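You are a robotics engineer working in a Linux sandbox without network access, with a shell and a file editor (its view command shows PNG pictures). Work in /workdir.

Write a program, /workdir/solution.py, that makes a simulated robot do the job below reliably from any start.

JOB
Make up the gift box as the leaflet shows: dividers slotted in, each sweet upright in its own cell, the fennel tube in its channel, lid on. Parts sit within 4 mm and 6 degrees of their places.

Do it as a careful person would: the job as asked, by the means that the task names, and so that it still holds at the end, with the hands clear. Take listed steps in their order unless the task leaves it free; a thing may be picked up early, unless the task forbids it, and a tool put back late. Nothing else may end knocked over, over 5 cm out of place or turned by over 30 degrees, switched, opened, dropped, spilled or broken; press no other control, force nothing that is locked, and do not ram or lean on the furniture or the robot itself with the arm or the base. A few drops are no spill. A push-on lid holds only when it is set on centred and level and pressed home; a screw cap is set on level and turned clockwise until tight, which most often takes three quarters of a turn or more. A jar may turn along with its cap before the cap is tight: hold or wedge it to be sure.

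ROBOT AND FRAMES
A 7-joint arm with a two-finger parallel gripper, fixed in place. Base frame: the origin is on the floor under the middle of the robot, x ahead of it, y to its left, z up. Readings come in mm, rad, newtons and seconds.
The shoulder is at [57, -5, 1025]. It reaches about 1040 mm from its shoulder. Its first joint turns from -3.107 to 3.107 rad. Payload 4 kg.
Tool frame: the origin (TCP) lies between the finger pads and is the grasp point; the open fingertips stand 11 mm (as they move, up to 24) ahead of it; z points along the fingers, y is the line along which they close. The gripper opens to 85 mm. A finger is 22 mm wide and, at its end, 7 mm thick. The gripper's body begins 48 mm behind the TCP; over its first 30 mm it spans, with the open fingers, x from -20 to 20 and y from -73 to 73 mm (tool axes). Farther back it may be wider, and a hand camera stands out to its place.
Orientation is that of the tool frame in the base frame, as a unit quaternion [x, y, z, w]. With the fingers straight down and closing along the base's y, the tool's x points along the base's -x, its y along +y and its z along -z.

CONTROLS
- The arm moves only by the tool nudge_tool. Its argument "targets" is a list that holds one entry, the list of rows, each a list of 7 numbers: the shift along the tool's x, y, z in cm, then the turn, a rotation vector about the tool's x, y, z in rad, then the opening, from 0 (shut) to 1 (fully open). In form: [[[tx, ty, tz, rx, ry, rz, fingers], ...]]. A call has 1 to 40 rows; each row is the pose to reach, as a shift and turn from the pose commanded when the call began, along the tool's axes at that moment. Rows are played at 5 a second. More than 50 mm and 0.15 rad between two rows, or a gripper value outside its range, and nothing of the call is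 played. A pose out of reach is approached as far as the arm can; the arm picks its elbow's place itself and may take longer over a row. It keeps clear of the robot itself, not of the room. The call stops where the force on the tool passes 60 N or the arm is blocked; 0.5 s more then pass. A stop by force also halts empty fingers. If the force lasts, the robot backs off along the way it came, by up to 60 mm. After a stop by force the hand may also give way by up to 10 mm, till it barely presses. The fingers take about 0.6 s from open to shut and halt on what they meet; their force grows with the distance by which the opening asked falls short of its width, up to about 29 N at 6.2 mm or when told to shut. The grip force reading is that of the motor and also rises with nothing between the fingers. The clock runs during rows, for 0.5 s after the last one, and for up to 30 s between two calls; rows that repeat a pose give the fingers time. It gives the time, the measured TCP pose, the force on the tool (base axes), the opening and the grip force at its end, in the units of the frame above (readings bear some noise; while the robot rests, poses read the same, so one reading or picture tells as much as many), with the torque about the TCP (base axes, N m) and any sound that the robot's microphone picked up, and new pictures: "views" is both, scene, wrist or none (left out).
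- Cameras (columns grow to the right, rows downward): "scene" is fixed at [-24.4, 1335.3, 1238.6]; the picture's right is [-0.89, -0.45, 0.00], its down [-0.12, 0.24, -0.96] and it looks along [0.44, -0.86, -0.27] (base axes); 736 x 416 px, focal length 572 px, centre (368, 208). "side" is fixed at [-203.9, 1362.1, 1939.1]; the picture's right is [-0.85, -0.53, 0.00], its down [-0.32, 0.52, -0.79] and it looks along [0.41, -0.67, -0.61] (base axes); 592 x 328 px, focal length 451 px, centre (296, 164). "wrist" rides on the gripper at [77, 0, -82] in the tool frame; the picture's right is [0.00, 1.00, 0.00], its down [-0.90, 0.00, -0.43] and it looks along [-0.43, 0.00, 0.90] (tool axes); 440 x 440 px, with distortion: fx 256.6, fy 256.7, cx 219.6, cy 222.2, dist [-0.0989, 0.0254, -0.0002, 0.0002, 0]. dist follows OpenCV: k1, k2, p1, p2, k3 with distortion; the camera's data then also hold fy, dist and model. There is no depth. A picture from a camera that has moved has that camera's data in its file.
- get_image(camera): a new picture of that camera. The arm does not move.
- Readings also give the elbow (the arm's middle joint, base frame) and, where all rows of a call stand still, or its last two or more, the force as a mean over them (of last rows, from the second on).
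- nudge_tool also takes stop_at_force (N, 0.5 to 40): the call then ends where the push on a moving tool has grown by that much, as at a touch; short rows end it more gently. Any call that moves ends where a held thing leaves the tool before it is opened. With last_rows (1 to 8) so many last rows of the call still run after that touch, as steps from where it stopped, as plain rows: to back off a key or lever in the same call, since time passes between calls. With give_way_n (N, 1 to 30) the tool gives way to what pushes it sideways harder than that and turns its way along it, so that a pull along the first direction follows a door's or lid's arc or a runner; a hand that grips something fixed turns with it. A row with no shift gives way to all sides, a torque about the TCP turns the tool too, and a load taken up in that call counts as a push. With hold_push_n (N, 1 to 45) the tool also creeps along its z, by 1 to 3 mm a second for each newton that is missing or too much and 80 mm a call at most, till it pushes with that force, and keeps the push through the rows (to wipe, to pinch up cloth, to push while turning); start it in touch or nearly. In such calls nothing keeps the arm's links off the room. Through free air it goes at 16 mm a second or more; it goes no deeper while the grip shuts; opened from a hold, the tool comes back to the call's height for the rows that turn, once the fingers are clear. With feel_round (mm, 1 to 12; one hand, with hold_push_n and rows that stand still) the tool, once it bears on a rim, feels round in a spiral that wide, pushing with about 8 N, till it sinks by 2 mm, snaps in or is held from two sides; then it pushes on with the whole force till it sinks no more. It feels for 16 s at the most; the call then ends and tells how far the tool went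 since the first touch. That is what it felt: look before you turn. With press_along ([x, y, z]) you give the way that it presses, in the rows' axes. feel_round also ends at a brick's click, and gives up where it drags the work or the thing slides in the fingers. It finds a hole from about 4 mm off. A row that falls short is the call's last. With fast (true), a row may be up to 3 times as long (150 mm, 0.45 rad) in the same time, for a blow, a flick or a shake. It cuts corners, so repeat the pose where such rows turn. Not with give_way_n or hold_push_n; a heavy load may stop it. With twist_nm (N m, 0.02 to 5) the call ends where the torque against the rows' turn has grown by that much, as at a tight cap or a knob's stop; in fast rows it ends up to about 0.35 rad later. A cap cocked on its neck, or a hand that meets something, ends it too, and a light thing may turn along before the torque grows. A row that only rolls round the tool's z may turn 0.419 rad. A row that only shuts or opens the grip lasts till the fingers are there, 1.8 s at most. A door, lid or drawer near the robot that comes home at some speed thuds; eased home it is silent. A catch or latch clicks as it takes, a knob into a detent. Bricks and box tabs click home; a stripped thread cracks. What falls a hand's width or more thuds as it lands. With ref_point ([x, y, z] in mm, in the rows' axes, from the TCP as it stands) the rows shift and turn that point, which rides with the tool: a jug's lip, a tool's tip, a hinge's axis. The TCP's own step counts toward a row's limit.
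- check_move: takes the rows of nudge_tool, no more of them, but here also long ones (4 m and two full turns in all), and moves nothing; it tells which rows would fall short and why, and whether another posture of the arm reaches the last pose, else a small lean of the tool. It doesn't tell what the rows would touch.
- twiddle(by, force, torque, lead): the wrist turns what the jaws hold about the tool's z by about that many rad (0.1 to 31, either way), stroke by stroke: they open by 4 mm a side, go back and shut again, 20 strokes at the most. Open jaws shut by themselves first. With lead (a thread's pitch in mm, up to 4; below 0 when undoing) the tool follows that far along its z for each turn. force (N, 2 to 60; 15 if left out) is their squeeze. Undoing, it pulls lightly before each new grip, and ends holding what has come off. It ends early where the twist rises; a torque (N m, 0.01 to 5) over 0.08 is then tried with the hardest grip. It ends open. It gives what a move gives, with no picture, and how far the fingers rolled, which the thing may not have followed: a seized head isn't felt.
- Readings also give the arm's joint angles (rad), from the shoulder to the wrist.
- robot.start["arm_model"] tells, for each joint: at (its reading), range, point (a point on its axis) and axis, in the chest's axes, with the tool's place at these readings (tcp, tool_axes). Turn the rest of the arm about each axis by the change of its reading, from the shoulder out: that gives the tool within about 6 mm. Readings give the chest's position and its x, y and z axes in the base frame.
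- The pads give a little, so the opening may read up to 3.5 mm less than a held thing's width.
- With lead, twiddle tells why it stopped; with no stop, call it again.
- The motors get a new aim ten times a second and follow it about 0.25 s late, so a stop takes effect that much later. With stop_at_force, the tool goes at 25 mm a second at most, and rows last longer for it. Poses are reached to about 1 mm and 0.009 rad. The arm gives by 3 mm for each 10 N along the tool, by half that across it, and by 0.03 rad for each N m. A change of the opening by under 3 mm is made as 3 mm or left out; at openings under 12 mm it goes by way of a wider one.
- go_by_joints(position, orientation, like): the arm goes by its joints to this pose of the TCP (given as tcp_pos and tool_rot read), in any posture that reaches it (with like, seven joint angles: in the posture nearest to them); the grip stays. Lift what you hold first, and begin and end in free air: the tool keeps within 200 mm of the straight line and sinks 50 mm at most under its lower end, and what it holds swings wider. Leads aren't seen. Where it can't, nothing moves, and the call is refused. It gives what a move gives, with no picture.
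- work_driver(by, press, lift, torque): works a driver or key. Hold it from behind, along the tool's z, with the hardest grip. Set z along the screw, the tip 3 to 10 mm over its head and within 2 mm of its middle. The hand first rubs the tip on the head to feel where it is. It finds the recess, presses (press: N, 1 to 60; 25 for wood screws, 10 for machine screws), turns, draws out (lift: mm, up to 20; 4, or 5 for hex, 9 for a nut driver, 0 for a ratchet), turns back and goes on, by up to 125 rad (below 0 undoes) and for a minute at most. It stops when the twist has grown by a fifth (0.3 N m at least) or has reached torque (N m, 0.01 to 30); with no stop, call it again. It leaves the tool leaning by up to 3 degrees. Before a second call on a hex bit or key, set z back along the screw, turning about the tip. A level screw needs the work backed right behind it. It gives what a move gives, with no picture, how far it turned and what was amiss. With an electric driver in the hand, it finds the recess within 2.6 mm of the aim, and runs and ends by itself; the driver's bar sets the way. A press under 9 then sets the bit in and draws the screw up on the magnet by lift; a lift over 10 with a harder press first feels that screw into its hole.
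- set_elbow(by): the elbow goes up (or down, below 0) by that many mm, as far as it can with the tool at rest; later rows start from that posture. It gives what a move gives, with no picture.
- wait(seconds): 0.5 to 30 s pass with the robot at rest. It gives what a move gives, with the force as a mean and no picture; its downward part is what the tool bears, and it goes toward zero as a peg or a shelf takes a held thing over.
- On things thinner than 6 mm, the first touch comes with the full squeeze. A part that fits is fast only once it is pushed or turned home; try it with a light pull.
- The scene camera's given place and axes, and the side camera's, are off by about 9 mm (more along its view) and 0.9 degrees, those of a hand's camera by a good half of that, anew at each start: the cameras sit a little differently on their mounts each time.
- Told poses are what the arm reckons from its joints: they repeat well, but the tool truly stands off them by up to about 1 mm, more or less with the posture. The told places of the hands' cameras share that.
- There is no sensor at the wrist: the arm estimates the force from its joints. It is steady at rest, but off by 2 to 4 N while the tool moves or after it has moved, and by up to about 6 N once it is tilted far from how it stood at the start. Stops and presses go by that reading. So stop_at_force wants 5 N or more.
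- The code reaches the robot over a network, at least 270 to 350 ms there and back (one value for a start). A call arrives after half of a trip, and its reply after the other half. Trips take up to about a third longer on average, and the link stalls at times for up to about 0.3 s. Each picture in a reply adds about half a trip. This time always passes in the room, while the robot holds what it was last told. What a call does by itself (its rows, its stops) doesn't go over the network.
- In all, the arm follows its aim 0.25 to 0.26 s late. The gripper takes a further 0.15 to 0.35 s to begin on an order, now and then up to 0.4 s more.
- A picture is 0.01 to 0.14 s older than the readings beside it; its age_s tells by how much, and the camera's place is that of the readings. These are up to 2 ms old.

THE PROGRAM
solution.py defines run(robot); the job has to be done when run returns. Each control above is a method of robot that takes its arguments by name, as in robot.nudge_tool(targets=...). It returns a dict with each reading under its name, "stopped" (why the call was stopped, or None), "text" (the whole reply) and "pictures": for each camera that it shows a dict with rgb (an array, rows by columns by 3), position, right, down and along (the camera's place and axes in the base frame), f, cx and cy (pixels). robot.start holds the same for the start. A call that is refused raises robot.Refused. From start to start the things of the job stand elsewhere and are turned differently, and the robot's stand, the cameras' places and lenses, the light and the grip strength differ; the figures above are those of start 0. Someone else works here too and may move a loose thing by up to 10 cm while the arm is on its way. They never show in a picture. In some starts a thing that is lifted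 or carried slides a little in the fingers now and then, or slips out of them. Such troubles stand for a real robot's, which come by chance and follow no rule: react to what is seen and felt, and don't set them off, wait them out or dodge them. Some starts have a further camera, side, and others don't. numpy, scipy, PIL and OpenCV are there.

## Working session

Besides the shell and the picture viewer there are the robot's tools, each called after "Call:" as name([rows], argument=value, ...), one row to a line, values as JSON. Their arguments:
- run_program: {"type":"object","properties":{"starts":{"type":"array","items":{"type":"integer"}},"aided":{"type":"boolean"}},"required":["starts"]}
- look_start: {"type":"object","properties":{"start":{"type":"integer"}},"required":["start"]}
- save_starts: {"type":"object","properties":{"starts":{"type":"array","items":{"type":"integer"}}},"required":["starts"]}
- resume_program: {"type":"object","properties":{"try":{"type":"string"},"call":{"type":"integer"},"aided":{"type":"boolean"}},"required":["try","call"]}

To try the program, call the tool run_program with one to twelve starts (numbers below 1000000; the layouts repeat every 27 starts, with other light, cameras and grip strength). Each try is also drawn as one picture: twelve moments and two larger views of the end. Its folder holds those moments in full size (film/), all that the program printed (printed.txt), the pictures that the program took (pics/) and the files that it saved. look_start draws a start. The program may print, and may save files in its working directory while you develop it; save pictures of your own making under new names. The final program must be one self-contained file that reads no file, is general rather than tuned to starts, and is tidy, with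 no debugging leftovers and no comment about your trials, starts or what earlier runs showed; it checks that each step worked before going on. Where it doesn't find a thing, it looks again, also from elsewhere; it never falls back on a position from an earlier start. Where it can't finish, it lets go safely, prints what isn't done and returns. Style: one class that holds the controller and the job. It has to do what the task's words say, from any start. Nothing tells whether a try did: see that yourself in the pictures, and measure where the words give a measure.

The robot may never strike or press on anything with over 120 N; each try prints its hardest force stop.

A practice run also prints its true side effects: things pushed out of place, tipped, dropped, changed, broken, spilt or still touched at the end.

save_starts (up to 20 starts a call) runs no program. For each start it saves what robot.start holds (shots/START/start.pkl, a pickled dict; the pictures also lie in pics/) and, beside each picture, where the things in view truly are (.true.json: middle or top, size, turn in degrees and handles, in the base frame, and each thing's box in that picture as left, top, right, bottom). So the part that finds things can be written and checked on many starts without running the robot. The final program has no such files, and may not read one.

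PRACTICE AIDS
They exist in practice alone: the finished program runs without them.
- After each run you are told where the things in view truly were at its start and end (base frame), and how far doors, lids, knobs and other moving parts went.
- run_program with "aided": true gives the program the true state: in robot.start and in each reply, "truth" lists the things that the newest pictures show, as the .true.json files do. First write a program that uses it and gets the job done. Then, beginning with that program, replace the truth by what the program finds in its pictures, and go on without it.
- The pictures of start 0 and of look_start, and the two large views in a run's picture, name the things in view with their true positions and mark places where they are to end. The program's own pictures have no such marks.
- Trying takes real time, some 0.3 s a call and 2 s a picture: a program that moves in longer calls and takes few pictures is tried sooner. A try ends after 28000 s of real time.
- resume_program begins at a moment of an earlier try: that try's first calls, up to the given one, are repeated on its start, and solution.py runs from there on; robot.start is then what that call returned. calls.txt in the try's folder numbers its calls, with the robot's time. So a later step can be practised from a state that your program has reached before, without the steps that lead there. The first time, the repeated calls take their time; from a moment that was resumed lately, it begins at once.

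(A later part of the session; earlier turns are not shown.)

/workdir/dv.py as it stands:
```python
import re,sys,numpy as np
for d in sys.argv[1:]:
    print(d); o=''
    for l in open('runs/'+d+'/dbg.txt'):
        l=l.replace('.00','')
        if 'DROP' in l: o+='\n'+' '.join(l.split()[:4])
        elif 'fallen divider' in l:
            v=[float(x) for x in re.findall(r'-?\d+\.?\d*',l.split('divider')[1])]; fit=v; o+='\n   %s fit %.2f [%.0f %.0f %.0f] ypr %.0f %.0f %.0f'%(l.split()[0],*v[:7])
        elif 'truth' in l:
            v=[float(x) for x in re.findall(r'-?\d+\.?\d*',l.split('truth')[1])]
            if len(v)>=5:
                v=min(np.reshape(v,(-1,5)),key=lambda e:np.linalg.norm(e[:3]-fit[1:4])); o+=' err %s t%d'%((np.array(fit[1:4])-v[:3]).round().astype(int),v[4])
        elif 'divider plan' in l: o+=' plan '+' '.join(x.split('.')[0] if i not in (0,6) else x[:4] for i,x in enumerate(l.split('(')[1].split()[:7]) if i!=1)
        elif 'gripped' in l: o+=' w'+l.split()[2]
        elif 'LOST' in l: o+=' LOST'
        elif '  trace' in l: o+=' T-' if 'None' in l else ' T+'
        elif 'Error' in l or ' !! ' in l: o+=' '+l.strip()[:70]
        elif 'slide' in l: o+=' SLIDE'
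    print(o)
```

```bash
cd /workdir && python3 dv.py 028_start19 028_start21 | head -70
```

```text
028_start19
 T+
#17 DROP 0 14
   #24 fit 0.37 [624 -84 766] ypr 8 0 96 err [  18 -218  -33] t17 plan 2.02 3 0 12 0 0.92 w17.50 LOST T+
#35 DROP 0 18
   #42 fit 0.24 [622 71 797] ypr 98 -16 -130 err [ 1  6 -2] t19 plan 1.53 1 0 24 0 0 w17.50 LOST
   #52 fit 0.25 [624 73 798] ypr 97 -15 -132 err [ 0  7 -1] t19 plan 3.08 1 -16 0 0 0 w17.50 LOST
   #62 fit 0.23 [625 72 796] ypr 97 -15 -127 err [ 1  6 -3] t19 plan 3.01 1 -32 24 0 0 w17.50 LOST
   #72 fit 0.99 [618 139 790] ypr 114 -16 86 err [ 1  0 -1] t87 plan 0.39 3 0 0 0 0 w19.90 T-
   #93 fit 1.09 [471 195 764] ypr 91 0 -107 err [ 2  0 -3] t130 plan 3.64 1 16 0 -12 0.53 w17.30 LOST
   #103 fit 1.10 [471 195 764] ypr 91 -1 -105 err [ 3  0 -3] t129 plan 5.79 1 48 0 -12 0.82 w17.50 LOST
   #114 fit 1.09 [471 265 768] ypr 91 1 79 err [ 0 -1  1] t53 plan 0.80 3 0 0 0 0.33 w17.50 LOST
   #124 fit 1.11 [469 195 763] ypr 91 -0 -97 err [ 2  0 -4] t124 plan 9.81 1 81 0 0 2.78 w17.50 LOST
   #134 fit 1.07 [468 203 762] ypr 91 0 83 err [ 2  8 -4] t123 plan 10.4 3 -16 0 0 2.76 w18.70 T+
   #155 fit 1.13 [485 256 770] ypr 91 0 -86 err [ 0  0 -1] t78 plan 3.49 1 32 0 -12 0 w17.50 LOST
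   #165 fit 1.10 [490 256 769] ypr 95 -0 -92 err [ 1  0 -2] t81 plan 3.91 1 -64 12 0 0 w17.50 LOST
   #175 fit 1.23 [495 256 769] ypr 94 -0 -91 err [1 0 0] t90 plan 5.16 1 64 0 -12 0 w19.90 T- raise RuntimeError("several tries failed") RuntimeError: several tries failed
028_start21
 T+
#17 DROP 0 0
   #24 fit 0.21 [629 354 786] ypr -0 1 -1 err [1 1 0] t0 plan 0.02 0 0 0 0 0 w2.40 T+
#40 DROP 0 2
   #47 fit 0.16 [635 353 778] ypr 170 -1 178 err [ 7 -1  0] t0 plan 0.13 2 0 0 0 0.11 w2.40 T-
   #63 fit 1.27 [520 287 761] ypr 94 -0 -91 err [0 0 0] t90 plan 14.7 1 81 12 0 5.16 w19.60 T+ T+
#98 DROP 1 0
   #105 fit 0.88 [633 334 775] ypr 171 -0 56 err [ 0  1 -1] t48 plan 7.65 0 0 24 30 3.01 w5.60 T+
#121 DROP 1 16
   #128 fit 1.15 [574 94 782] ypr 138 -10 -94 err [ 0  1 -1] t90 plan 2.65 1 -48 24 0 0 w20 T+ T+
#163 DROP 2 12
   #170 fit 0.23 [580 169 802] ypr 46 -9 -2 err [1 1 1] t9 plan 0.42 0 0 12 0 0 w2.40 T+
#186 DROP 2 6
   #193 fit 0.18 [638 299 794] ypr 42 7 -1 err [ 4  3 -1] t7 plan 0.04 0 0 12 0 0 w2.40 T+ T+
#223 DROP 3 6
   #230 fit 1.18 [627 291 780] ypr 39 7 -97 err [0 0 0] t101 plan 0.35 1 0 12 0 0 w20 T+
#251 DROP 3 13
   #258 fit 0.21 [601 120 800] ypr 47 -6 -1 err [0 0 0] t5 plan 0.33 0 0 12 0 0 w2.40 T+ T+
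#288 DROP 4 6
   #295 fit 0.22 [640 249 778] ypr 43 0 -2 err [0 0 0] t0 plan 0.03 0 0 0 0 0 w2.40 T+
#311 DROP 4 0
   #318 fit 0.22 [643 256 786] ypr 10 -1 -0 err [0 0 0] t0 plan 0.02 0 0 0 0 0 w2.40 T+
```

```bash
cd /workdir && ls && wc -l p1.py p1b.py p2.py x.py && cat b.sh bx.sh x.py
```

```text
an.py
b.sh
bx.sh
cal.py
dbg.py
dev.py
dr.py
ds.py
dv.py
dv.sh
ev.py
ev2.py
he_004_start6.npy
main.py
mont.py
mounts.pkl
p1.py
p1_old.py
p1b.py
p2.py
p2_draft.py
p2_old.py
pics
runs
shots
sm.sh
solution.py
start0
sweets.pkl
t.py
t10.py
t11.py
t12.py
t13.py
t14.py
t15.py
t16.py
t17.py
t18.py
t19.py
t2.py
t20.py
t3.py
t4.py
t5.py
t6.py
t7.py
t8.py
t9.py
tu.py
v
x.py
x_sweets.py
  723 p1.py
  158 p1b.py
 1038 p2.py
   33 x.py
 1952 total
#!/bin/bash
cd /workdir
if [ "$1" = final ]; then cat p1.py p1b.py p2.py | grep -v '# DBG$' > solution.py; else cat p1.py p1b.py p2.py dbg.py > solution.py; fi
python3 -c "import ast;ast.parse(open('solution.py').read())"
#!/bin/bash
cd /workdir; cat p1.py p1b.py p2.py x.py dbg.py > solution.py; python3 -c "import ast;ast.parse(open('solution.py').read())"

DROPS = 2
class Clumsy(GiftBoxPacker):
    count = {}
    def carry_divider(self, number):
        n = self.count[number] = self.count.get(number, 0) + 1
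        if n > DROPS: return super().carry_divider(number)
        top = self.in_box(number); rng = np.random.default_rng(int(abs(self.aim[0, 3]) * 100) + n)
        goal = shifted(pose(top[:3, 3], outward(yaw_of(top), top[:3, 3])) @ inverse(self.load.held), dz=CARRY_HEIGHT - BENCH - FLOOR)
        start = self.rack @ pose((0, RACK_ROWS[number], 65)); start = pose(start[:3, 3], outward(yaw_of(start), start[:3, 3])) @ inverse(self.load.held)
        if n > 1: self.move(shifted(self.aim, dz=20), start, step=25.0)
        turn = np.copysign(35 * DEG, wrap(heading_and_lean(goal)[0] - heading_and_lean(self.aim)[0]))
        turned = self.aim @ self.load.held @ pose(yaw=turn) @ inverse(self.load.held)
        poses = self.path([shifted(e, dz=TRAVEL_HEIGHT - e[2, 3]) for e in (turned, goal)] + [goal], 25.0)
        k = int(rng.integers(0, len(poses)))
        poses = (poses + poses[-1:] * 3)[:k + 4]; poses += poses[-1:] * 3
        rows = [[*(inverse(self.aim) @ e)[:3, 3] / 10, *turn_of(inverse(self.aim) @ e), (14 if i >= k - 1 else 0) / 85] for i, e in enumerate(poses)]
        self.read(self.robot.nudge_tool(targets=[np.array(rows).tolist()], views="none"))
        self.last_seen["divider"] = (self.tool @ self.load.held)[:3, 3]
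        self.aim = self.tool; self.load = None; self.opening = 14
        dbg("DROP", number, k, self.tool[:3, 3])
    def see_fallen_divider(self, number):
        d = super().see_fallen_divider(number)
        c = self.last_seen["divider"] if d is None else d[:3, 3]
        T = [t for t in self.reply.get("truth", []) if "divider" in t["name"] and min(np.linalg.norm(top[:3, 3] - [0, 0, 10] - t["centre"]) for top, _ in self.other_dividers(number)) > 5]
        dbg("  truth", [(t["centre"], t["yaw"], t["tilt"]) for t in T])
        return d

TRIES = 3
def run(robot):
    p = Clumsy(robot)
    p.find_things()
    p.slot_dividers()
```

```bash
cd /workdir && cat p1.py
```

```text
"""Make up the gift box as the leaflet shows: dividers, sweets, fennel tube, lid.

Lengths are in mm and angles in rad. A pose is a 4 x 4 matrix in the base frame.
The box's frame has its origin in the middle of its underside, x along its long
side and y toward the channel.
"""
from functools import lru_cache
from itertools import product
from types import SimpleNamespace

import cv2
import numpy as np
from scipy.ndimage import gaussian_filter1d
from scipy.optimize import least_squares
from scipy.spatial.transform import Rotation

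DEG = np.pi / 180

# The workplace and the parts.
BENCH = 760.0
BOARD = BENCH + 8
TRAY = BENCH + 4
BOX_HALF = np.array([95.0, 83.0])
BOX_HEIGHT = 35.0
CARD = 3.0
CHANNEL_WALL_Y = 59.5
CHANNEL_Y = 70.5
DIVIDER_HEIGHT = 20.0
FLOOR = 4.0
GRID_TOP = FLOOR + DIVIDER_HEIGHT
LONG, SHORT = 182.0, 136.0
NOTCHES = {LONG: (-46, 0, 46), SHORT: (-23, 23)}
RACK_ROWS = (50, 25, 0, -25, -50)
BOARD_SIDE, BOARD_END = 100.0, -65.0
SWEET_WIDTH, SWEET_HEIGHT = 35.0, 28.0
SWEET_GRIPPED_AT = 9.5
SWEET_SEEN_AT = {"laddu": 14.5, "barfi": 17.0, "peda": 19.0, "pink": 19.0}
TUBE_LENGTH, TUBE_WIDTH, TUBE_CAP = 116.0, 15.5, 15.0
TUBE_OUTLINE = np.array(list(product((-1, 1), repeat=3))) * [TUBE_LENGTH, TUBE_WIDTH, TUBE_WIDTH] / 2
LID_HALF = np.array([99.5, 87.5])
LID_HEIGHT = 18.3
LID_ON = BOX_HEIGHT + 2.5
RIBBON_HALF = 8.0

# The leaflet: where the dividers go (length, x, y, yaw) and the rows of sweets, from the channel on.
DIVIDERS = ((LONG, 0, 12, 0), (LONG, 0, -34, 0),
            (SHORT, -46, -11, 90 * DEG), (SHORT, 0, -11, 90 * DEG), (SHORT, 46, -11, 90 * DEG))
CELL_X = (-69, -23, 23, 69)
ROWS = ((35, ("laddu", "barfi", "peda", "pink")),
        (-11, ("pink", "laddu", "barfi", "peda")),
        (-57, ("peda", "pink", "laddu", "barfi")))
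CELLS = [(kind, (x, y)) for y, kinds in ROWS for x, kind in zip(CELL_X, kinds)]

# The arm and the hand.
SHOULDER = np.array([60.0, 0.0, 1025.0])
WRIST_TO_TCP = 310.0
STRETCH = (250.0, 716.0)
CAMERA_IN_TOOL = np.array([77.0, 0.0, -82.0])
FULL_OPENING = 85.0
TRAVEL_HEIGHT = BENCH + 110
CARRY_HEIGHT = BENCH + BOX_HEIGHT + 8
SURVEY_SPOTS = ((540, 170), (540, -110), (540, 470))
SEARCH_SHIFTS = ((0, 0, 0), (0, -110, 0), (0, 110, 0), (-100, 0, 0), (100, 0, 0))
ROLLS = np.arange(-20, 21, 2) * DEG
FALLEN_PITCHES = np.array([-20, -10, 0, 12, 24]) * DEG
RIGHTING_PITCHES = np.array([12, 25, 35, 45, 55, 63]) * DEG
SWEET_SCORE = 0.68
BROAD_PATCH = np.ones((45, 45), np.uint8)
TRIES = 4


# ---------------------------------------------------------------- geometry

def wrap(angle, period=2 * np.pi):
    return (angle + period / 2) % period - period / 2


def pose(xyz=(0, 0, 0), yaw=0.0, turn=None):
    """A pose from a place and either a yaw or a rotation vector."""
    result = np.eye(4)
    result[:3, :3] = Rotation.from_rotvec([0, 0, yaw] if turn is None else turn).as_matrix()
    result[:3, 3] = xyz
    return result


def inverse(frame):
    return np.linalg.inv(frame)


def apply(frame, points):
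    return np.asarray(points, float) @ frame[:3, :3].T + frame[:3, 3]


def yaw_of(frame):
    return np.arctan2(frame[1, 0], frame[0, 0])


def tilt_of(frame):
    return np.arccos(np.clip(frame[2, 2], -1, 1))


def turn_of(frame):
    return Rotation.from_matrix(frame[:3, :3]).as_rotvec()


def shifted(frame, dx=0.0, dy=0.0, dz=0.0):
    return pose((dx, dy, dz)) @ frame


def apart(a, b):
    return np.linalg.norm(a[:3, 3] - b[:3, 3])


def aligned(frame, like, period=np.pi):
    """The frame, turned about its z by whole periods to point most like another."""
    return frame @ pose(yaw=period * np.round(wrap(yaw_of(like) - yaw_of(frame)) / period))


def corners(xs, ys, zs):
    return np.array([(x, y, z) for x in xs for y in ys for z in zs], float)


def tip_length(opening):
    """How far the fingertips stand ahead of the TCP; they swing on 57.5 mm links."""
    return np.sqrt(57.5 ** 2 - (opening / 2 - 5.5) ** 2) - 33.0


def bearing(point):
    """The direction from the shoulder to a point."""
    return np.arctan2(point[1] - SHOULDER[1], point[0] - SHOULDER[0])


def outward(yaw, point, period=np.pi):
    """Of the yaws that differ from this one by whole periods, the one that points most away from the robot."""
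    return bearing(point) + wrap(yaw - bearing(point), period)


def hand_axes(heading, pitch, roll=0.0):
    """Fingers down and the camera toward the heading; a pitch above 0 turns the fingers that way too."""
    return pose(yaw=heading) @ pose(turn=(np.pi, 0, 0)) @ pose(turn=(0, pitch, 0)) @ pose(turn=(roll, 0, 0))


def hand_pose(tips, axes, opening):
    """The tool's pose with the middle of its fingertips at a point."""
    return pose(tips) @ axes @ pose((0, 0, -tip_length(opening)))


def heading_and_lean(tool):
    """Splits the tool's orientation into a heading and a lean, a level rotation vector."""
    axis = np.cross([0, 0, -1], tool[:3, 2])
    lean = axis / np.sinc(np.arccos(np.clip(-tool[2, 2], -1, 1)) / np.pi)
    return yaw_of(pose(turn=-lean) @ tool), lean


def stretch(tool):
    return np.linalg.norm(apply(tool, (0, 0, -WRIST_TO_TCP)) - SHOULDER)


def in_reach(tool, rise=0.0):
    return STRETCH[0] <= stretch(tool) and stretch(shifted(tool, dz=rise)) <= STRETCH[1]


def twist(tool):
    """How far the camera is turned from facing away from the robot."""
    return abs(wrap(heading_and_lean(tool)[0] - bearing(tool[:3, 3])))


def eye_pose(point, height, heading, pitch, back=0.0):
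    """A tool pose in reach with the camera that high over a point, and that far back from it."""
    eye = np.add(point, [0, 0, height]) - back * pose(yaw=heading)[:3, 0]
    for _ in range(60):
        tool = pose(eye) @ hand_axes(heading, pitch) @ pose(-CAMERA_IN_TOOL)
        if in_reach(tool):
            break
        way = np.sign(stretch(tool) - STRETCH[0])
        pitch = np.clip(pitch + way * DEG, 10 * DEG, 28 * DEG)
        eye = eye - 4 * way * pose(yaw=bearing(point))[:3, 0]
    return tool


# ---------------------------------------------------------------- pictures

def make_view(picture, mount, tool, opening):
    """A wrist picture with its corrected camera pose and a mask of what the fingers leave free."""
    told = pose(picture["position"])
    axes = np.column_stack([picture["right"], picture["down"], picture["along"]])
    told[:3, :3] = Rotation.from_matrix(axes).as_matrix()
    rgb = np.asarray(picture["rgb"], np.float32)
    view = SimpleNamespace(
        rgb=rgb, told=told, camera=told @ mount, tool=tool,
        lens=np.array([[picture["f"], 0, picture["cx"]],
                       [0, picture.get("fy", picture["f"]), picture["cy"]], [0, 0, 1]]),
        dist=np.array(picture.get("dist", np.zeros(5)), float),
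        free=np.zeros(rgb.shape[:2], np.uint8))
    view.free[2:int(0.9 * rgb.shape[0]), 2:-2] = 1
    tip = tip_length(opening)
    for side in (-1, 1):
        inner = side * (opening / 2 - 2)
        hide(view, apply(tool, corners((-13, 13), (inner, inner + side * 17), (tip + 2, tip - 45))))
        hide(view, apply(tool, corners((-20, 20), (inner - side * 8, side * 75), (tip - 47, -48))))
    return view


def project(view, points):
    local = apply(inverse(view.camera), points)
    depth = np.maximum(local[..., 2], 1.0)
    x, y = local[..., 0] / depth, local[..., 1] / depth
    r2 = np.minimum(x * x + y * y, 2.5)
    k1, k2, p1, p2, k3 = view.dist
    radial = 1 + r2 * (k1 + r2 * (k2 + r2 * k3))
    u = x * radial + 2 * p1 * x * y + p2 * (r2 + 2 * x * x)
    v = y * radial + 2 * p2 * x * y + p1 * (r2 + 2 * y * y)
    return np.stack([u, v], -1) * np.diag(view.lens)[:2] + view.lens[:2, 2]


def altered(view, **changes):
    return SimpleNamespace(**{**vars(view), **changes})


def hide(view, points):
    """Marks the outline of these points as covered."""
    outline = cv2.convexHull(np.clip(project(view, points), -3000, 3000).astype(np.int32))
    cv2.fillConvexPoly(view.free, outline, 0)


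def sample(view, points):
    """The colours at a 2-D array of points, and whether each is in free sight."""
    where = np.clip(project(view, points), -3000, 3000).astype(np.float32)
    colours = cv2.remap(view.rgb, where, None, cv2.INTER_CUBIC)
    return np.maximum(colours, 0), cv2.remap(view.free, where, None, cv2.INTER_NEAREST) > 0


def grid(half_x, half_y, step):
    nx, ny = int(half_x / step), int(half_y / step)
    return np.meshgrid(np.arange(-nx, nx + 1) * step, np.arange(-ny, ny + 1) * step)


def plan(view, frame, half_x, half_y, step):
    """The picture as it falls on the x-y plane of a frame: colours, sight mask, x and y."""
    x, y = grid(half_x, half_y, step)
    colours, seen = sample(view, apply(frame, np.stack([x, y, 0 * x], -1)))
    return colours, seen, x, y


def ramp(value, zero, one):
    return np.clip((value - zero) / (one - zero), 0, 1)


def likeness(colours, material, gain=1.0):
    """From 0 to 1: how much each colour looks like the material. A gain above 1 allows for shade."""
    colours = np.ascontiguousarray(colours, np.float32)
    hue, sat, val = np.moveaxis(cv2.cvtColor(colours + 1, cv2.COLOR_RGB2HSV), -1, 0)
    glare, val = ramp(val, 235, 250), gain * val

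    def near(middle, half, soft):
        return ramp(np.abs(wrap(hue - middle, 360)), half + soft, half)

    if material == "card":
        return near(35, 15, 12) * ramp(sat, 0.14, 0.26)
    if material == "white":
        return ramp(sat, 0.30, 0.16) * ramp(val, 50, 110)
    if material == "divider":  # in colours scaled to make its lit edge 200
        bluish = (colours[..., 2] + 1) / (colours[..., 0] + 1)
        return ramp(sat, 0.2, 0.1) * ramp(val, 130, 200) * ramp(bluish, 1.10, 1.04)
    if material == "ribbon":
        return near(0, 9, 9) * ramp(sat, 0.40, 0.58) * ramp(val, 25, 45)
    if material == "laddu":
        return near(29, 8, 5) * ramp(sat, 0.58, 0.68) * ramp(val, 60, 90)
    if material == "barfi":
        return near(88, 24, 14) * ramp(sat, 0.20, 0.32) * ramp(val, 25, 50)
    if material == "peda":
        return near(17, 9, 5) * ramp(sat, 0.20, 0.31) * ramp(sat, 0.80, 0.70) * ramp(val, 20, 35)
    if material == "sprinkle":
        return near(78, 30, 8) * ramp(sat, 0.10, 0.20)
    if material == "pink":
        tinted = ramp(sat, 0.08 - 0.06 * glare, 0.16 - 0.1 * glare) * ramp(sat, 0.66, 0.54)
        return near(332 - 10 * glare, 16 + 10 * glare, 10) * tinted * ramp(val, 70, 110)
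    if material == "cap":
        return near(46, 7, 4) * ramp(sat, 0.42, 0.55) * ramp(val, 50, 90)
    return near(85, 35, 15) * ramp(sat, 0.08, 0.16) * ramp(val, 60, 100)  # fennel


def mean_over(mask):
    return mask.astype(np.float32) / max(1, mask.sum())


def sweep(layers, template, reach, step, yaws):
    """Slides a template over plan layers at each yaw. Gives, per cell, the best score and its yaw."""
    x, y = grid(reach, reach, step)
    best = np.full(layers[0].shape, -np.inf, np.float32)
    best_yaw = np.zeros(layers[0].shape)
    for yaw in yaws:
        u, v = np.cos(yaw) * x + np.sin(yaw) * y, np.cos(yaw) * y - np.sin(yaw) * x
        score = sum(cv2.filter2D(layer.astype(np.float32), -1, kernel, borderType=cv2.BORDER_CONSTANT)
                    for layer, kernel in zip(layers, template(u, v)))
        best_yaw[score > best] = yaw
        best = np.maximum(best, score)
    return best, best_yaw


def peak(score, yaws, x, y, centre, z):
    """The best cell of a sweep: its score and pose."""
    at = np.unravel_index(np.argmax(score), score.shape)
    return float(score[at]), pose((centre[0] + x[at], centre[1] + y[at], z), yaws[at])


# ---------------------------------------------------------------- edges

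def find_edges(view, frame, edges, span, material=None, chunk=10.0):
    """Looks for a model's straight edges within span of where the frame puts them.

    An edge is (axis, place, z, start, end, side): the line where that axis equals place.
    With a material, it is where the material ends toward side; without, any step in colour.
    Gives one row per piece found: its ray in the camera's axes, axis, place and z.
    """
    step = max(0.2, span / 16)
    offsets = np.arange(-span - 1.6, span + 1.61, step)
    inside = np.abs(offsets) <= span
    hits = []
    for axis, place, z, start, end, side in edges:
        pieces = max(1, int((end - start) / chunk))
        along = start + (np.arange(pieces * 6) + 0.5) * (end - start) / (pieces * 6)
        points = np.full((len(along), len(offsets), 3), float(z))
        points[..., axis] = place + offsets
        points[..., 1 - axis] = along[:, None]
        colours, seen = sample(view, apply(frame, points))
        profiles = colours.reshape(pieces, 6, -1, 3).mean(1)
        seen = seen.reshape(pieces, -1).all(1)
        if material:
            slope = -side * gaussian_filter1d(likeness(profiles, material), 0.7 / step, 1, order=1) / step
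            least = 0.12
        else:
            slope = np.linalg.norm(gaussian_filter1d(profiles, 0.3 / step, 1, order=1), axis=2) / step
            least = 7.0
        for piece in np.flatnonzero(seen):
            i = np.argmax(np.where(inside, slope[piece], -np.inf))
            before, top, after = slope[piece, i - 1:i + 2]
            if top < least or top < before or top < after:
                continue
            point = points[piece * 6:piece * 6 + 6, i].mean(0)
            point[axis] += step * 0.5 * (before - after) / min(before - 2 * top + after, -1e-9)
            ray = apply(inverse(view.camera) @ frame, point)
            hits.append([*ray / np.linalg.norm(ray), axis, place, z])
    return np.array(hits).reshape(-1, 6)


def edge_errors(camera, frame, hits):
    """How far each piece of edge lies from its line in the model."""
    local = inverse(frame) @ camera
    rays = hits[:, :3] @ local[:3, :3].T
    points = local[:3, 3] + rays * ((hits[:, 5] - local[2, 3]) / rays[:, 2])[:, None]
    return np.where(hits[:, 3] == 0, points[:, 0], points[:, 1]) - hits[:, 4]


def fit_edges(view, frame, hits, tolerance, slack):
    """Moves a frame onto its edges. Slack is the likely error in x, y, z and about these axes."""
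    slack = np.asarray(slack, float)

    def moved(change):
        return frame @ pose(change[:3] * slack[:3], turn=change[3:] * slack[3:])

    def errors(change):
        misfit = edge_errors(view.camera, moved(change), hits) / tolerance
        return np.r_[np.sign(misfit) * np.sqrt(np.log1p(misfit ** 2)), 1.5 * change]

    return moved(least_squares(errors, np.zeros(6)).x)


# ---------------------------------------------------------------- the box

def rim_edges(half, z, margin):
    return [(axis, side * half[axis], z, margin - half[1 - axis], half[1 - axis] - margin, side)
            for axis in (0, 1) for side in (-1, 1)]


def over_box(box, x, y):
    local = apply(inverse(box), np.stack([x, y, 0 * x], -1))
    return np.all(np.abs(local[..., :2]) < BOX_HALF, -1)


def box_outline(view, box):
    """The edges that part the box from the cloth: its rim, or the foot of a wall that faces the camera."""
    eye = apply(inverse(box), view.camera[:3, 3])
< truncated lines 384-431 >
...np.hypot(x, y) <= radius, score, -1), yaws, x, y, centre, BENCH)


def channel_side(view, box):
    """Above 0 where the channel's wall shows on the frame's +y side, below 0 on the other."""
    strengths = []
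    for side in (1, -1):
        colours, seen, _, y = plan(view, box @ pose((0, side * CHANNEL_WALL_Y, GRID_TOP)), 80, 4, 0.5)
        shade = np.log(cv2.blur(colours.sum(2), (12, 1)) + 10)
        steps = np.abs(shade[3:] - shade[:-3]).max(0)[seen.all(0)]
        strengths.append(np.percentile(steps, 25) if len(steps) > 80 else np.nan)
    return strengths[0] - strengths[1]


def calibrate(sightings, mount, box):
    """The camera's true place on the hand, from edges of the same box seen from several sides.

    A sighting is a view and a fit. Gives the mount, the box's pose and the worst view's misfit.
    """
    def solved(change):
        return (mount @ pose(change[:3], turn=change[3:6] / 200),
                pose((*box[:2, 3] + change[6:8], BENCH), yaw_of(box) + change[8] / 200))

    def misfits(change):
        new_mount, new_box = solved(change)
        return [edge_errors(view.told @ new_mount, aligned(new_box, fit.pose), fit.hits) for view, fit in sightings]

    change = least_squares(lambda c: np.concatenate(misfits(c) + [0.05 * c[:6]]), np.zeros(9),
                           loss="soft_l1", f_scale=0.3).x
    return *solved(change), max(np.median(np.abs(errors)) for errors in misfits(change))


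# ---------------------------------------------------------------- the dividers

def search_rack(view, centre, radius):
    """The rack by the top edges of its dividers: score and pose, on the board, with y toward the long ones."""
    step, reach = 2.0, 124
    colours, seen, x, y = plan(view, pose((*centre[:2], BOARD + DIVIDER_HEIGHT)), radius + reach, radius + reach, step)
    blue = np.log(colours[..., 2] + 12)
    lines = ramp(blue - cv2.morphologyEx(blue, cv2.MORPH_OPEN, np.ones((7, 7))), 0.1, 0.5)
    lines = cv2.dilate(lines * likeness(colours, "white"), np.ones((2, 2))) * seen

    def template(u, v):
        off = np.min([np.where(np.abs(u) < length / 2, np.abs(v - row), 99)
                      for row, (length, *_) in zip(RACK_ROWS, DIVIDERS)], 0)
        on_board = (np.abs(u) < BOARD_SIDE) & (np.abs(v) < -BOARD_END)
        return [mean_over(off < 1.5) - mean_over(on_board & (off > 8))]

    score, yaws = sweep([lines], template, reach, step, np.arange(0, 360, 2) * DEG)
    return peak(np.where(np.hypot(x, y) <= radius, score, -1), yaws, x, y, centre, BOARD)


def refine_rack(view, rack):
    """The rack's pose from the edges of its board, or None."""
    eye = apply(inverse(rack), view.camera[:3, 3])
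    edges = [(0, side * BOARD_SIDE, BOARD_END + 3, 10, side) for side in (-1, 1)] + [(1, BOARD_END, -95, 95, -1)]
    edges = [(axis, place, (BENCH - BOARD) * (side * (eye[axis] - place) > 0), start, end, side)
             for axis, place, start, end, side in edges]
    for reach, material in ((6.0, "card"), (1.5, None)):
        hits = find_edges(view, rack, edges, reach, material, chunk=6.0)
        if min(np.sum(hits[:, 3] == 0), np.sum(hits[:, 3] == 1)) < 6:
            return None
        rack = fit_edges(view, rack, hits, reach / 4, (5, 5, 0, 0, 0, 0.05))
    return rack


def half_crossing(values, places, start, way, level):
    """Where the values first fall below level, going from start in the given way."""
    i = start
    while 0 <= i + way < len(values) and values[i + way] >= level:
        i += way
    if not 0 <= i + way < len(values):
        return None
    return places[i] + (places[i + way] - places[i]) * (values[i] - level) / max(values[i] - values[i + way], 1e-6)


def shows_divider(view, top, length):
    """Whether a thin white edge runs along the frame's x axis."""
    colours, _, _, y = plan(view, top, length / 2 - 6, 14, 0.5)
    blue, across = colours[..., 2] + 5, np.abs(y[:, 0])
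    on = (blue * likeness(colours, "white", 1.5))[across <= 1.5].max(0)
    return np.percentile(on, 20) > 1.3 * np.median(blue[across >= 9])


def trace_divider(view, frame, length, span=8.0, start=None):
    """Follows a divider's white top edge, which should run along the frame's x axis.

    Gives the frame moved onto it, its two ends along x (None where hidden) and the share of
    its length that showed; or None if it isn't there.
    """
    start = -length / 2 if start is None else start
    step = 0.25
    for reach in (span, 2.5):
        colours, seen, x, y = plan(view, frame, length / 2 + 16, reach + 5, step)
        blue = cv2.blur(colours[..., 2], (17, 1))
        band = cv2.blur(blue, (1, 9))
        ridge = band - np.maximum(np.roll(band, 13, 0), np.roll(band, -13, 0))
        ridge[np.abs(y) > reach] = 0
        found, tried = [], 0
        for column in np.flatnonzero((x[0] > start + 4) & (x[0] < length / 2 - 4))[::12]:
            row = np.argmax(ridge[:, column])
            if not seen[max(row - 14, 0):row + 15, column].all():
                continue
            tried += 1
            profile = blue[:, column]
            if ridge[row, column] < max(8, 0.1 * profile[row]):
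                continue
            sides = [half_crossing(profile, y[:, 0], row, way, (profile[row] + profile[row + 14 * way]) / 2)
                     for way in (-1, 1)]
            if None not in sides and 1.8 < sides[1] - sides[0] < 6:
                found.append((x[0, column], np.mean(sides)))
        if len(found) < 5:
            return None
        along, across = np.array(found).T
        first, second = np.triu_indices(len(along), 2)
        slope = np.median((across[second] - across[first]) / (along[second] - along[first]))
        line = least_squares(lambda c: c[0] + c[1] * along - across, [np.median(across - slope * along), slope],
                             loss="cauchy", f_scale=0.25)
        frame = frame @ pose((0, line.x[0], 0), np.arctan(line.x[1]))
    share = np.sum(np.abs(line.fun) < 0.7) / tried
    colours, seen, x, _ = plan(view, frame, length / 2 + 16, 0.8, step)
    blue, seen, x = colours[..., 2].mean(0), seen.all(0), x[0]
    white = likeness(colours, "white").mean(0)
    ends = []
    for way in (-1, 1):
        zone = np.abs(x - way * length / 2) < 13
        drop = -way * gaussian_filter1d(blue, 2.5, order=1) * np.roll(gaussian_filter1d(white, 3), way * 9)
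        at = np.argmax(np.where(zone, drop, 0))
        good = drop[at] > 1.0 and seen[at - 8:at + 9].all() and way * length / 2 >= start
        ends.append(half_crossing(blue, x, at - way * 7, way, (blue[at - 7] + blue[at + 7]) / 2) if good else None)
    return SimpleNamespace(pose=frame, ends=ends, share=share, colour=np.median(colours[2:-2, seen], axis=(0, 1)))


# ---------------------------------------------------------------- the sweets and the tube

def search_sweets(view, kind, centre, radius):
    """The upright sweets of one kind round a point, as (score, pose of the underside), the best first."""
    step, half = 1.5, radius + 30
    colours, seen, x, y = plan(view, pose((*centre[:2], TRAY + SWEET_SEEN_AT[kind])), half, half, step)
    like, sprinkled = likeness(colours, kind), 1.0
    if kind == "peda":
        top = plan(view, pose((*centre[:2], TRAY + SWEET_HEIGHT)), half, half, step)[0]
        sprinkled = ramp(cv2.blur(likeness(top, "sprinkle"), (9, 9)), 0.02, 0.1)
        sprinkles = cv2.dilate(likeness(colours, "sprinkle"), np.ones((3, 3)))
        like = np.maximum(like, sprinkles * (cv2.blur(like, (17, 17)) > 0.3))

    def template(u, v):
        r = np.hypot(u, v)
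        return [mean_over(r < 13) - (2.2 if kind == "barfi" else 1.2) * mean_over((r > 19) & (r < 25))]

    score = sweep([like * seen], template, 26, step, [0.0])[0] * sprinkled
    score[np.hypot(x, y) > radius] = -1
    found = []
    while score.max() > 0.35 and len(found) < 12:
        at = np.unravel_index(np.argmax(score), score.shape)
        found.append((float(score[at]), pose((centre[0] + x[at], centre[1] + y[at], TRAY))))
        score[np.hypot(x - x[at], y - y[at]) < 28] = -1
    return found


def refine_sweet(view, kind, place, shaded=False):
    """A sweet's pose from the outline of its colour; the yaw is that of a barfi's sides. None if it isn't there."""
    step = 0.4
    top_only = kind == "barfi" and not shaded
    colours, seen, x, y = plan(view, pose(place + [0, 0, SWEET_SEEN_AT[kind] + 6 * top_only]), 30, 30, step)
    colours = cv2.GaussianBlur(colours, (0, 0), 1.5)
    like = likeness(colours, kind, 2.5 if shaded else 1.5) * seen
    core = (like > 0.5) & (np.hypot(x, y) < 13)
    if core.sum() * step ** 2 < 100:
        return None
    if top_only:
        brightness = colours.sum(2)
        like *= ramp(brightness / np.median(brightness[core]), 0.45, 0.65)

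    def template(u, v):
        r = np.hypot(u, v)
        return [(np.clip((15.8 - r) / 3, -1, 1) * (r > 10) * (r < 21)).astype(np.float32)]

    score, _ = sweep([like], template, 21, step, [0.0])
    at = np.unravel_index(np.argmax(np.where(np.hypot(x, y) < 9, score, -np.inf)), score.shape)
    offsets = (x - x[at]) + 1j * (y - y[at])
    r = np.abs(offsets)
    refine_sweet.body = like[(r > 9) & (r < 12.5)].mean() - like[(r > 19) & (r < 22)].mean()  # DBG
    if like[(r > 9) & (r < 12.5)].mean() - like[(r > 19) & (r < 22)].mean() < 0.5:
        return None
    yaw = np.angle(-np.sum((like * offsets ** 4)[r < 19])) / 4
    return pose(place + [x[at], y[at], 0], yaw)


def shows_cup(view, kind, cell):
    """Whether a broad patch of paper cup shows in a cell, as it does when the sweet isn't upright."""
    colours = plan(view, cell @ pose((0, 0, DIVIDER_HEIGHT + 2)), 18, 18, 0.5)[0]
    white = likeness(colours, "white") * (1 - likeness(colours, kind)) * ramp(colours.min(2), 60, 100)
    broad = cv2.morphologyEx(white, cv2.MORPH_OPEN, cv2.getStructuringElement(cv2.MORPH_ELLIPSE, (11, 11)))
    return broad.sum() * 0.5 ** 2 > 60


def ground_at(view, place):
    """The height that a loose sweet stands at: that of the tray where bare steel is round it, else of the bench."""
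    colours, seen, x, y = plan(view, pose(place), 28, 28, 2.0)
    saturation = 1 - colours.min(2) / (colours.max(2) + 1)
    return TRAY if np.mean(saturation[seen & (np.hypot(x, y) > 23)] < 0.22) > 0.35 else BENCH


def search_tube(view, centre, radius, z=TRAY + TUBE_WIDTH / 2):
    """The fennel tube round a point: score and the pose of its middle."""
    step, reach = 1.5, 75
    colours, seen, x, y = plan(view, pose((*centre[:2], z)), radius + reach, radius + reach, step)
    cap, fennel = likeness(colours, "cap") * seen, likeness(colours, "fennel") * seen
    inner = TUBE_LENGTH / 2 - TUBE_CAP

    def template(u, v):
        caps = (np.abs(u) > inner) & (np.abs(u) < TUBE_LENGTH / 2) & (np.abs(v) < 6)
        body = (np.abs(u) < inner) & (np.abs(v) < 6)
        beside = (np.abs(u) < TUBE_LENGTH / 2 + 8) & (np.abs(v) > 10) & (np.abs(v) < 16)
        return ((mean_over(caps) - mean_over(body) - mean_over(beside)) / 2,
                (mean_over(body) - mean_over(beside)) / 2)

    score, yaws = sweep([cap, fennel], template, reach, step, np.arange(0, 180, 3) * DEG)
    return peak(np.where(np.hypot(x, y) <= radius, score, -1), yaws, x, y, centre, z)


def refine_tube(view, tube):
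    """The tube's pose from its yellow caps: across from their middles, along from where they meet the fennel."""
    step, joint = 0.4, TUBE_LENGTH / 2 - TUBE_CAP
    for _ in range(2):
        marks = []
        for way in (-1, 1):
            frame = tube @ pose((way * joint, 0, TUBE_WIDTH / 2))
            colours, seen, x, _ = plan(view, frame, 16, 2.5, step)
            yellow = np.log((colours[..., 0].mean(0) + 6) / (colours[..., 2].mean(0) + 6))
            rise = way * gaussian_filter1d(yellow, 0.8 / step, order=1) / step
            at = np.argmax(np.where((np.abs(x[0]) < 12) & seen.all(0), rise, 0))
            frame = tube @ pose((way * (joint + TUBE_CAP / 2) + x[0, at], 0, 0))
            colours, seen, _, y = plan(view, frame, 10, 14, step)
            cap = likeness(cv2.GaussianBlur(colours, (0, 0), 1.5), "cap", 2.0) * seen
            cap = cap[:, cap.sum(0) > 0.7 * cap.sum(0).max()].mean(1) if cap.any() else cap[:, 0]
            if rise[at] < 0.12 or cap.sum() * step < 7:
                return None
            marks.append(apply(frame, (0, np.average(y[:, 0], weights=cap), 0)))
        line = marks[1] - marks[0]
        tube = pose(np.mean(marks, 0), np.arctan2(line[1], line[0]))
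    refine_tube.length = np.linalg.norm(line)  # DBG
    return tube if abs(np.linalg.norm(line) - TUBE_LENGTH + TUBE_CAP) < 8 else None


# ---------------------------------------------------------------- the lid

def search_lid(view, centre, radius, z=BOARD + LID_HEIGHT):
    """The lid by its crossed ribbons: score and the pose of the middle of its top."""
    step, reach = 2.5, 120
    colours, seen, x, y = plan(view, pose((*centre[:2], z)), radius + reach, radius + reach, step)

    def template(u, v):
        u, v = np.abs(u), np.abs(v)
        on_lid = (u < LID_HALF[0]) & (v < LID_HALF[1])
        arms = on_lid & (np.minimum(u, v) < RIBBON_HALF)
        flanks = on_lid & (np.minimum(u, v) > RIBBON_HALF + 3) & (np.minimum(u, v) < 25) & (np.hypot(u, v) > 25)
        past = ~on_lid & (np.minimum(u, v) < RIBBON_HALF) & (np.maximum(u, v) < 112)
        return mean_over(arms) - mean_over(flanks) - 0.2 * mean_over(past), 0.5 * mean_over(flanks)

    layers = likeness(colours, "ribbon") * seen, likeness(colours, "card") * seen - 1
    score, yaws = sweep(layers, template, reach, step, np.arange(0, 180, 3) * DEG)
    return peak(np.where(np.hypot(x, y) <= radius, score, -1), yaws, x, y, centre, z)


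def ribbon_edges():
    edges = []
    for axis in (0, 1):
        end = LID_HALF[1 - axis] - 3
        for side in (-1, 1):
            edges += [(axis, side * RIBBON_HALF, 0.0, -end, -26, side), (axis, side * RIBBON_HALF, 0.0, 26, end, side)]
    return edges


def refine_lid(view, lid, span=9.0, slack=(10, 10, 4, 0.06, 0.06, 0.1)):
    """The lid's pose, tilt included, from its ribbons and the edges of its top."""
    ends = [(axis, side * LID_HALF[axis], 0.0, -5, 5, side) for axis in (0, 1) for side in (-1, 1)]
    for reach in (span, 4.0):
        hits = np.vstack([find_edges(view, lid, ribbon_edges(), reach, "ribbon"),
                          find_edges(view, lid, ends, reach, "ribbon", chunk=2.5)])
        if len(hits) < 12:
            return None
        lid = fit_edges(view, lid, hits, reach / 4, slack)
    for reach, tolerance in ((2.5, 0.6), (1.3, 0.25)):
        hits = find_edges(view, lid, ribbon_edges() + rim_edges(LID_HALF, 0.0, 4), reach)
        if len(hits) < 20:
            return None
        lid = fit_edges(view, lid, hits, tolerance, slack)
    hits = hits[np.abs(edge_errors(view.camera, lid, hits)) < 0.7]
    if min(np.sum(hits[:, 3] == 0), np.sum(hits[:, 3] == 1)) < 8:
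        return None
    return SimpleNamespace(pose=lid, hits=hits)
```

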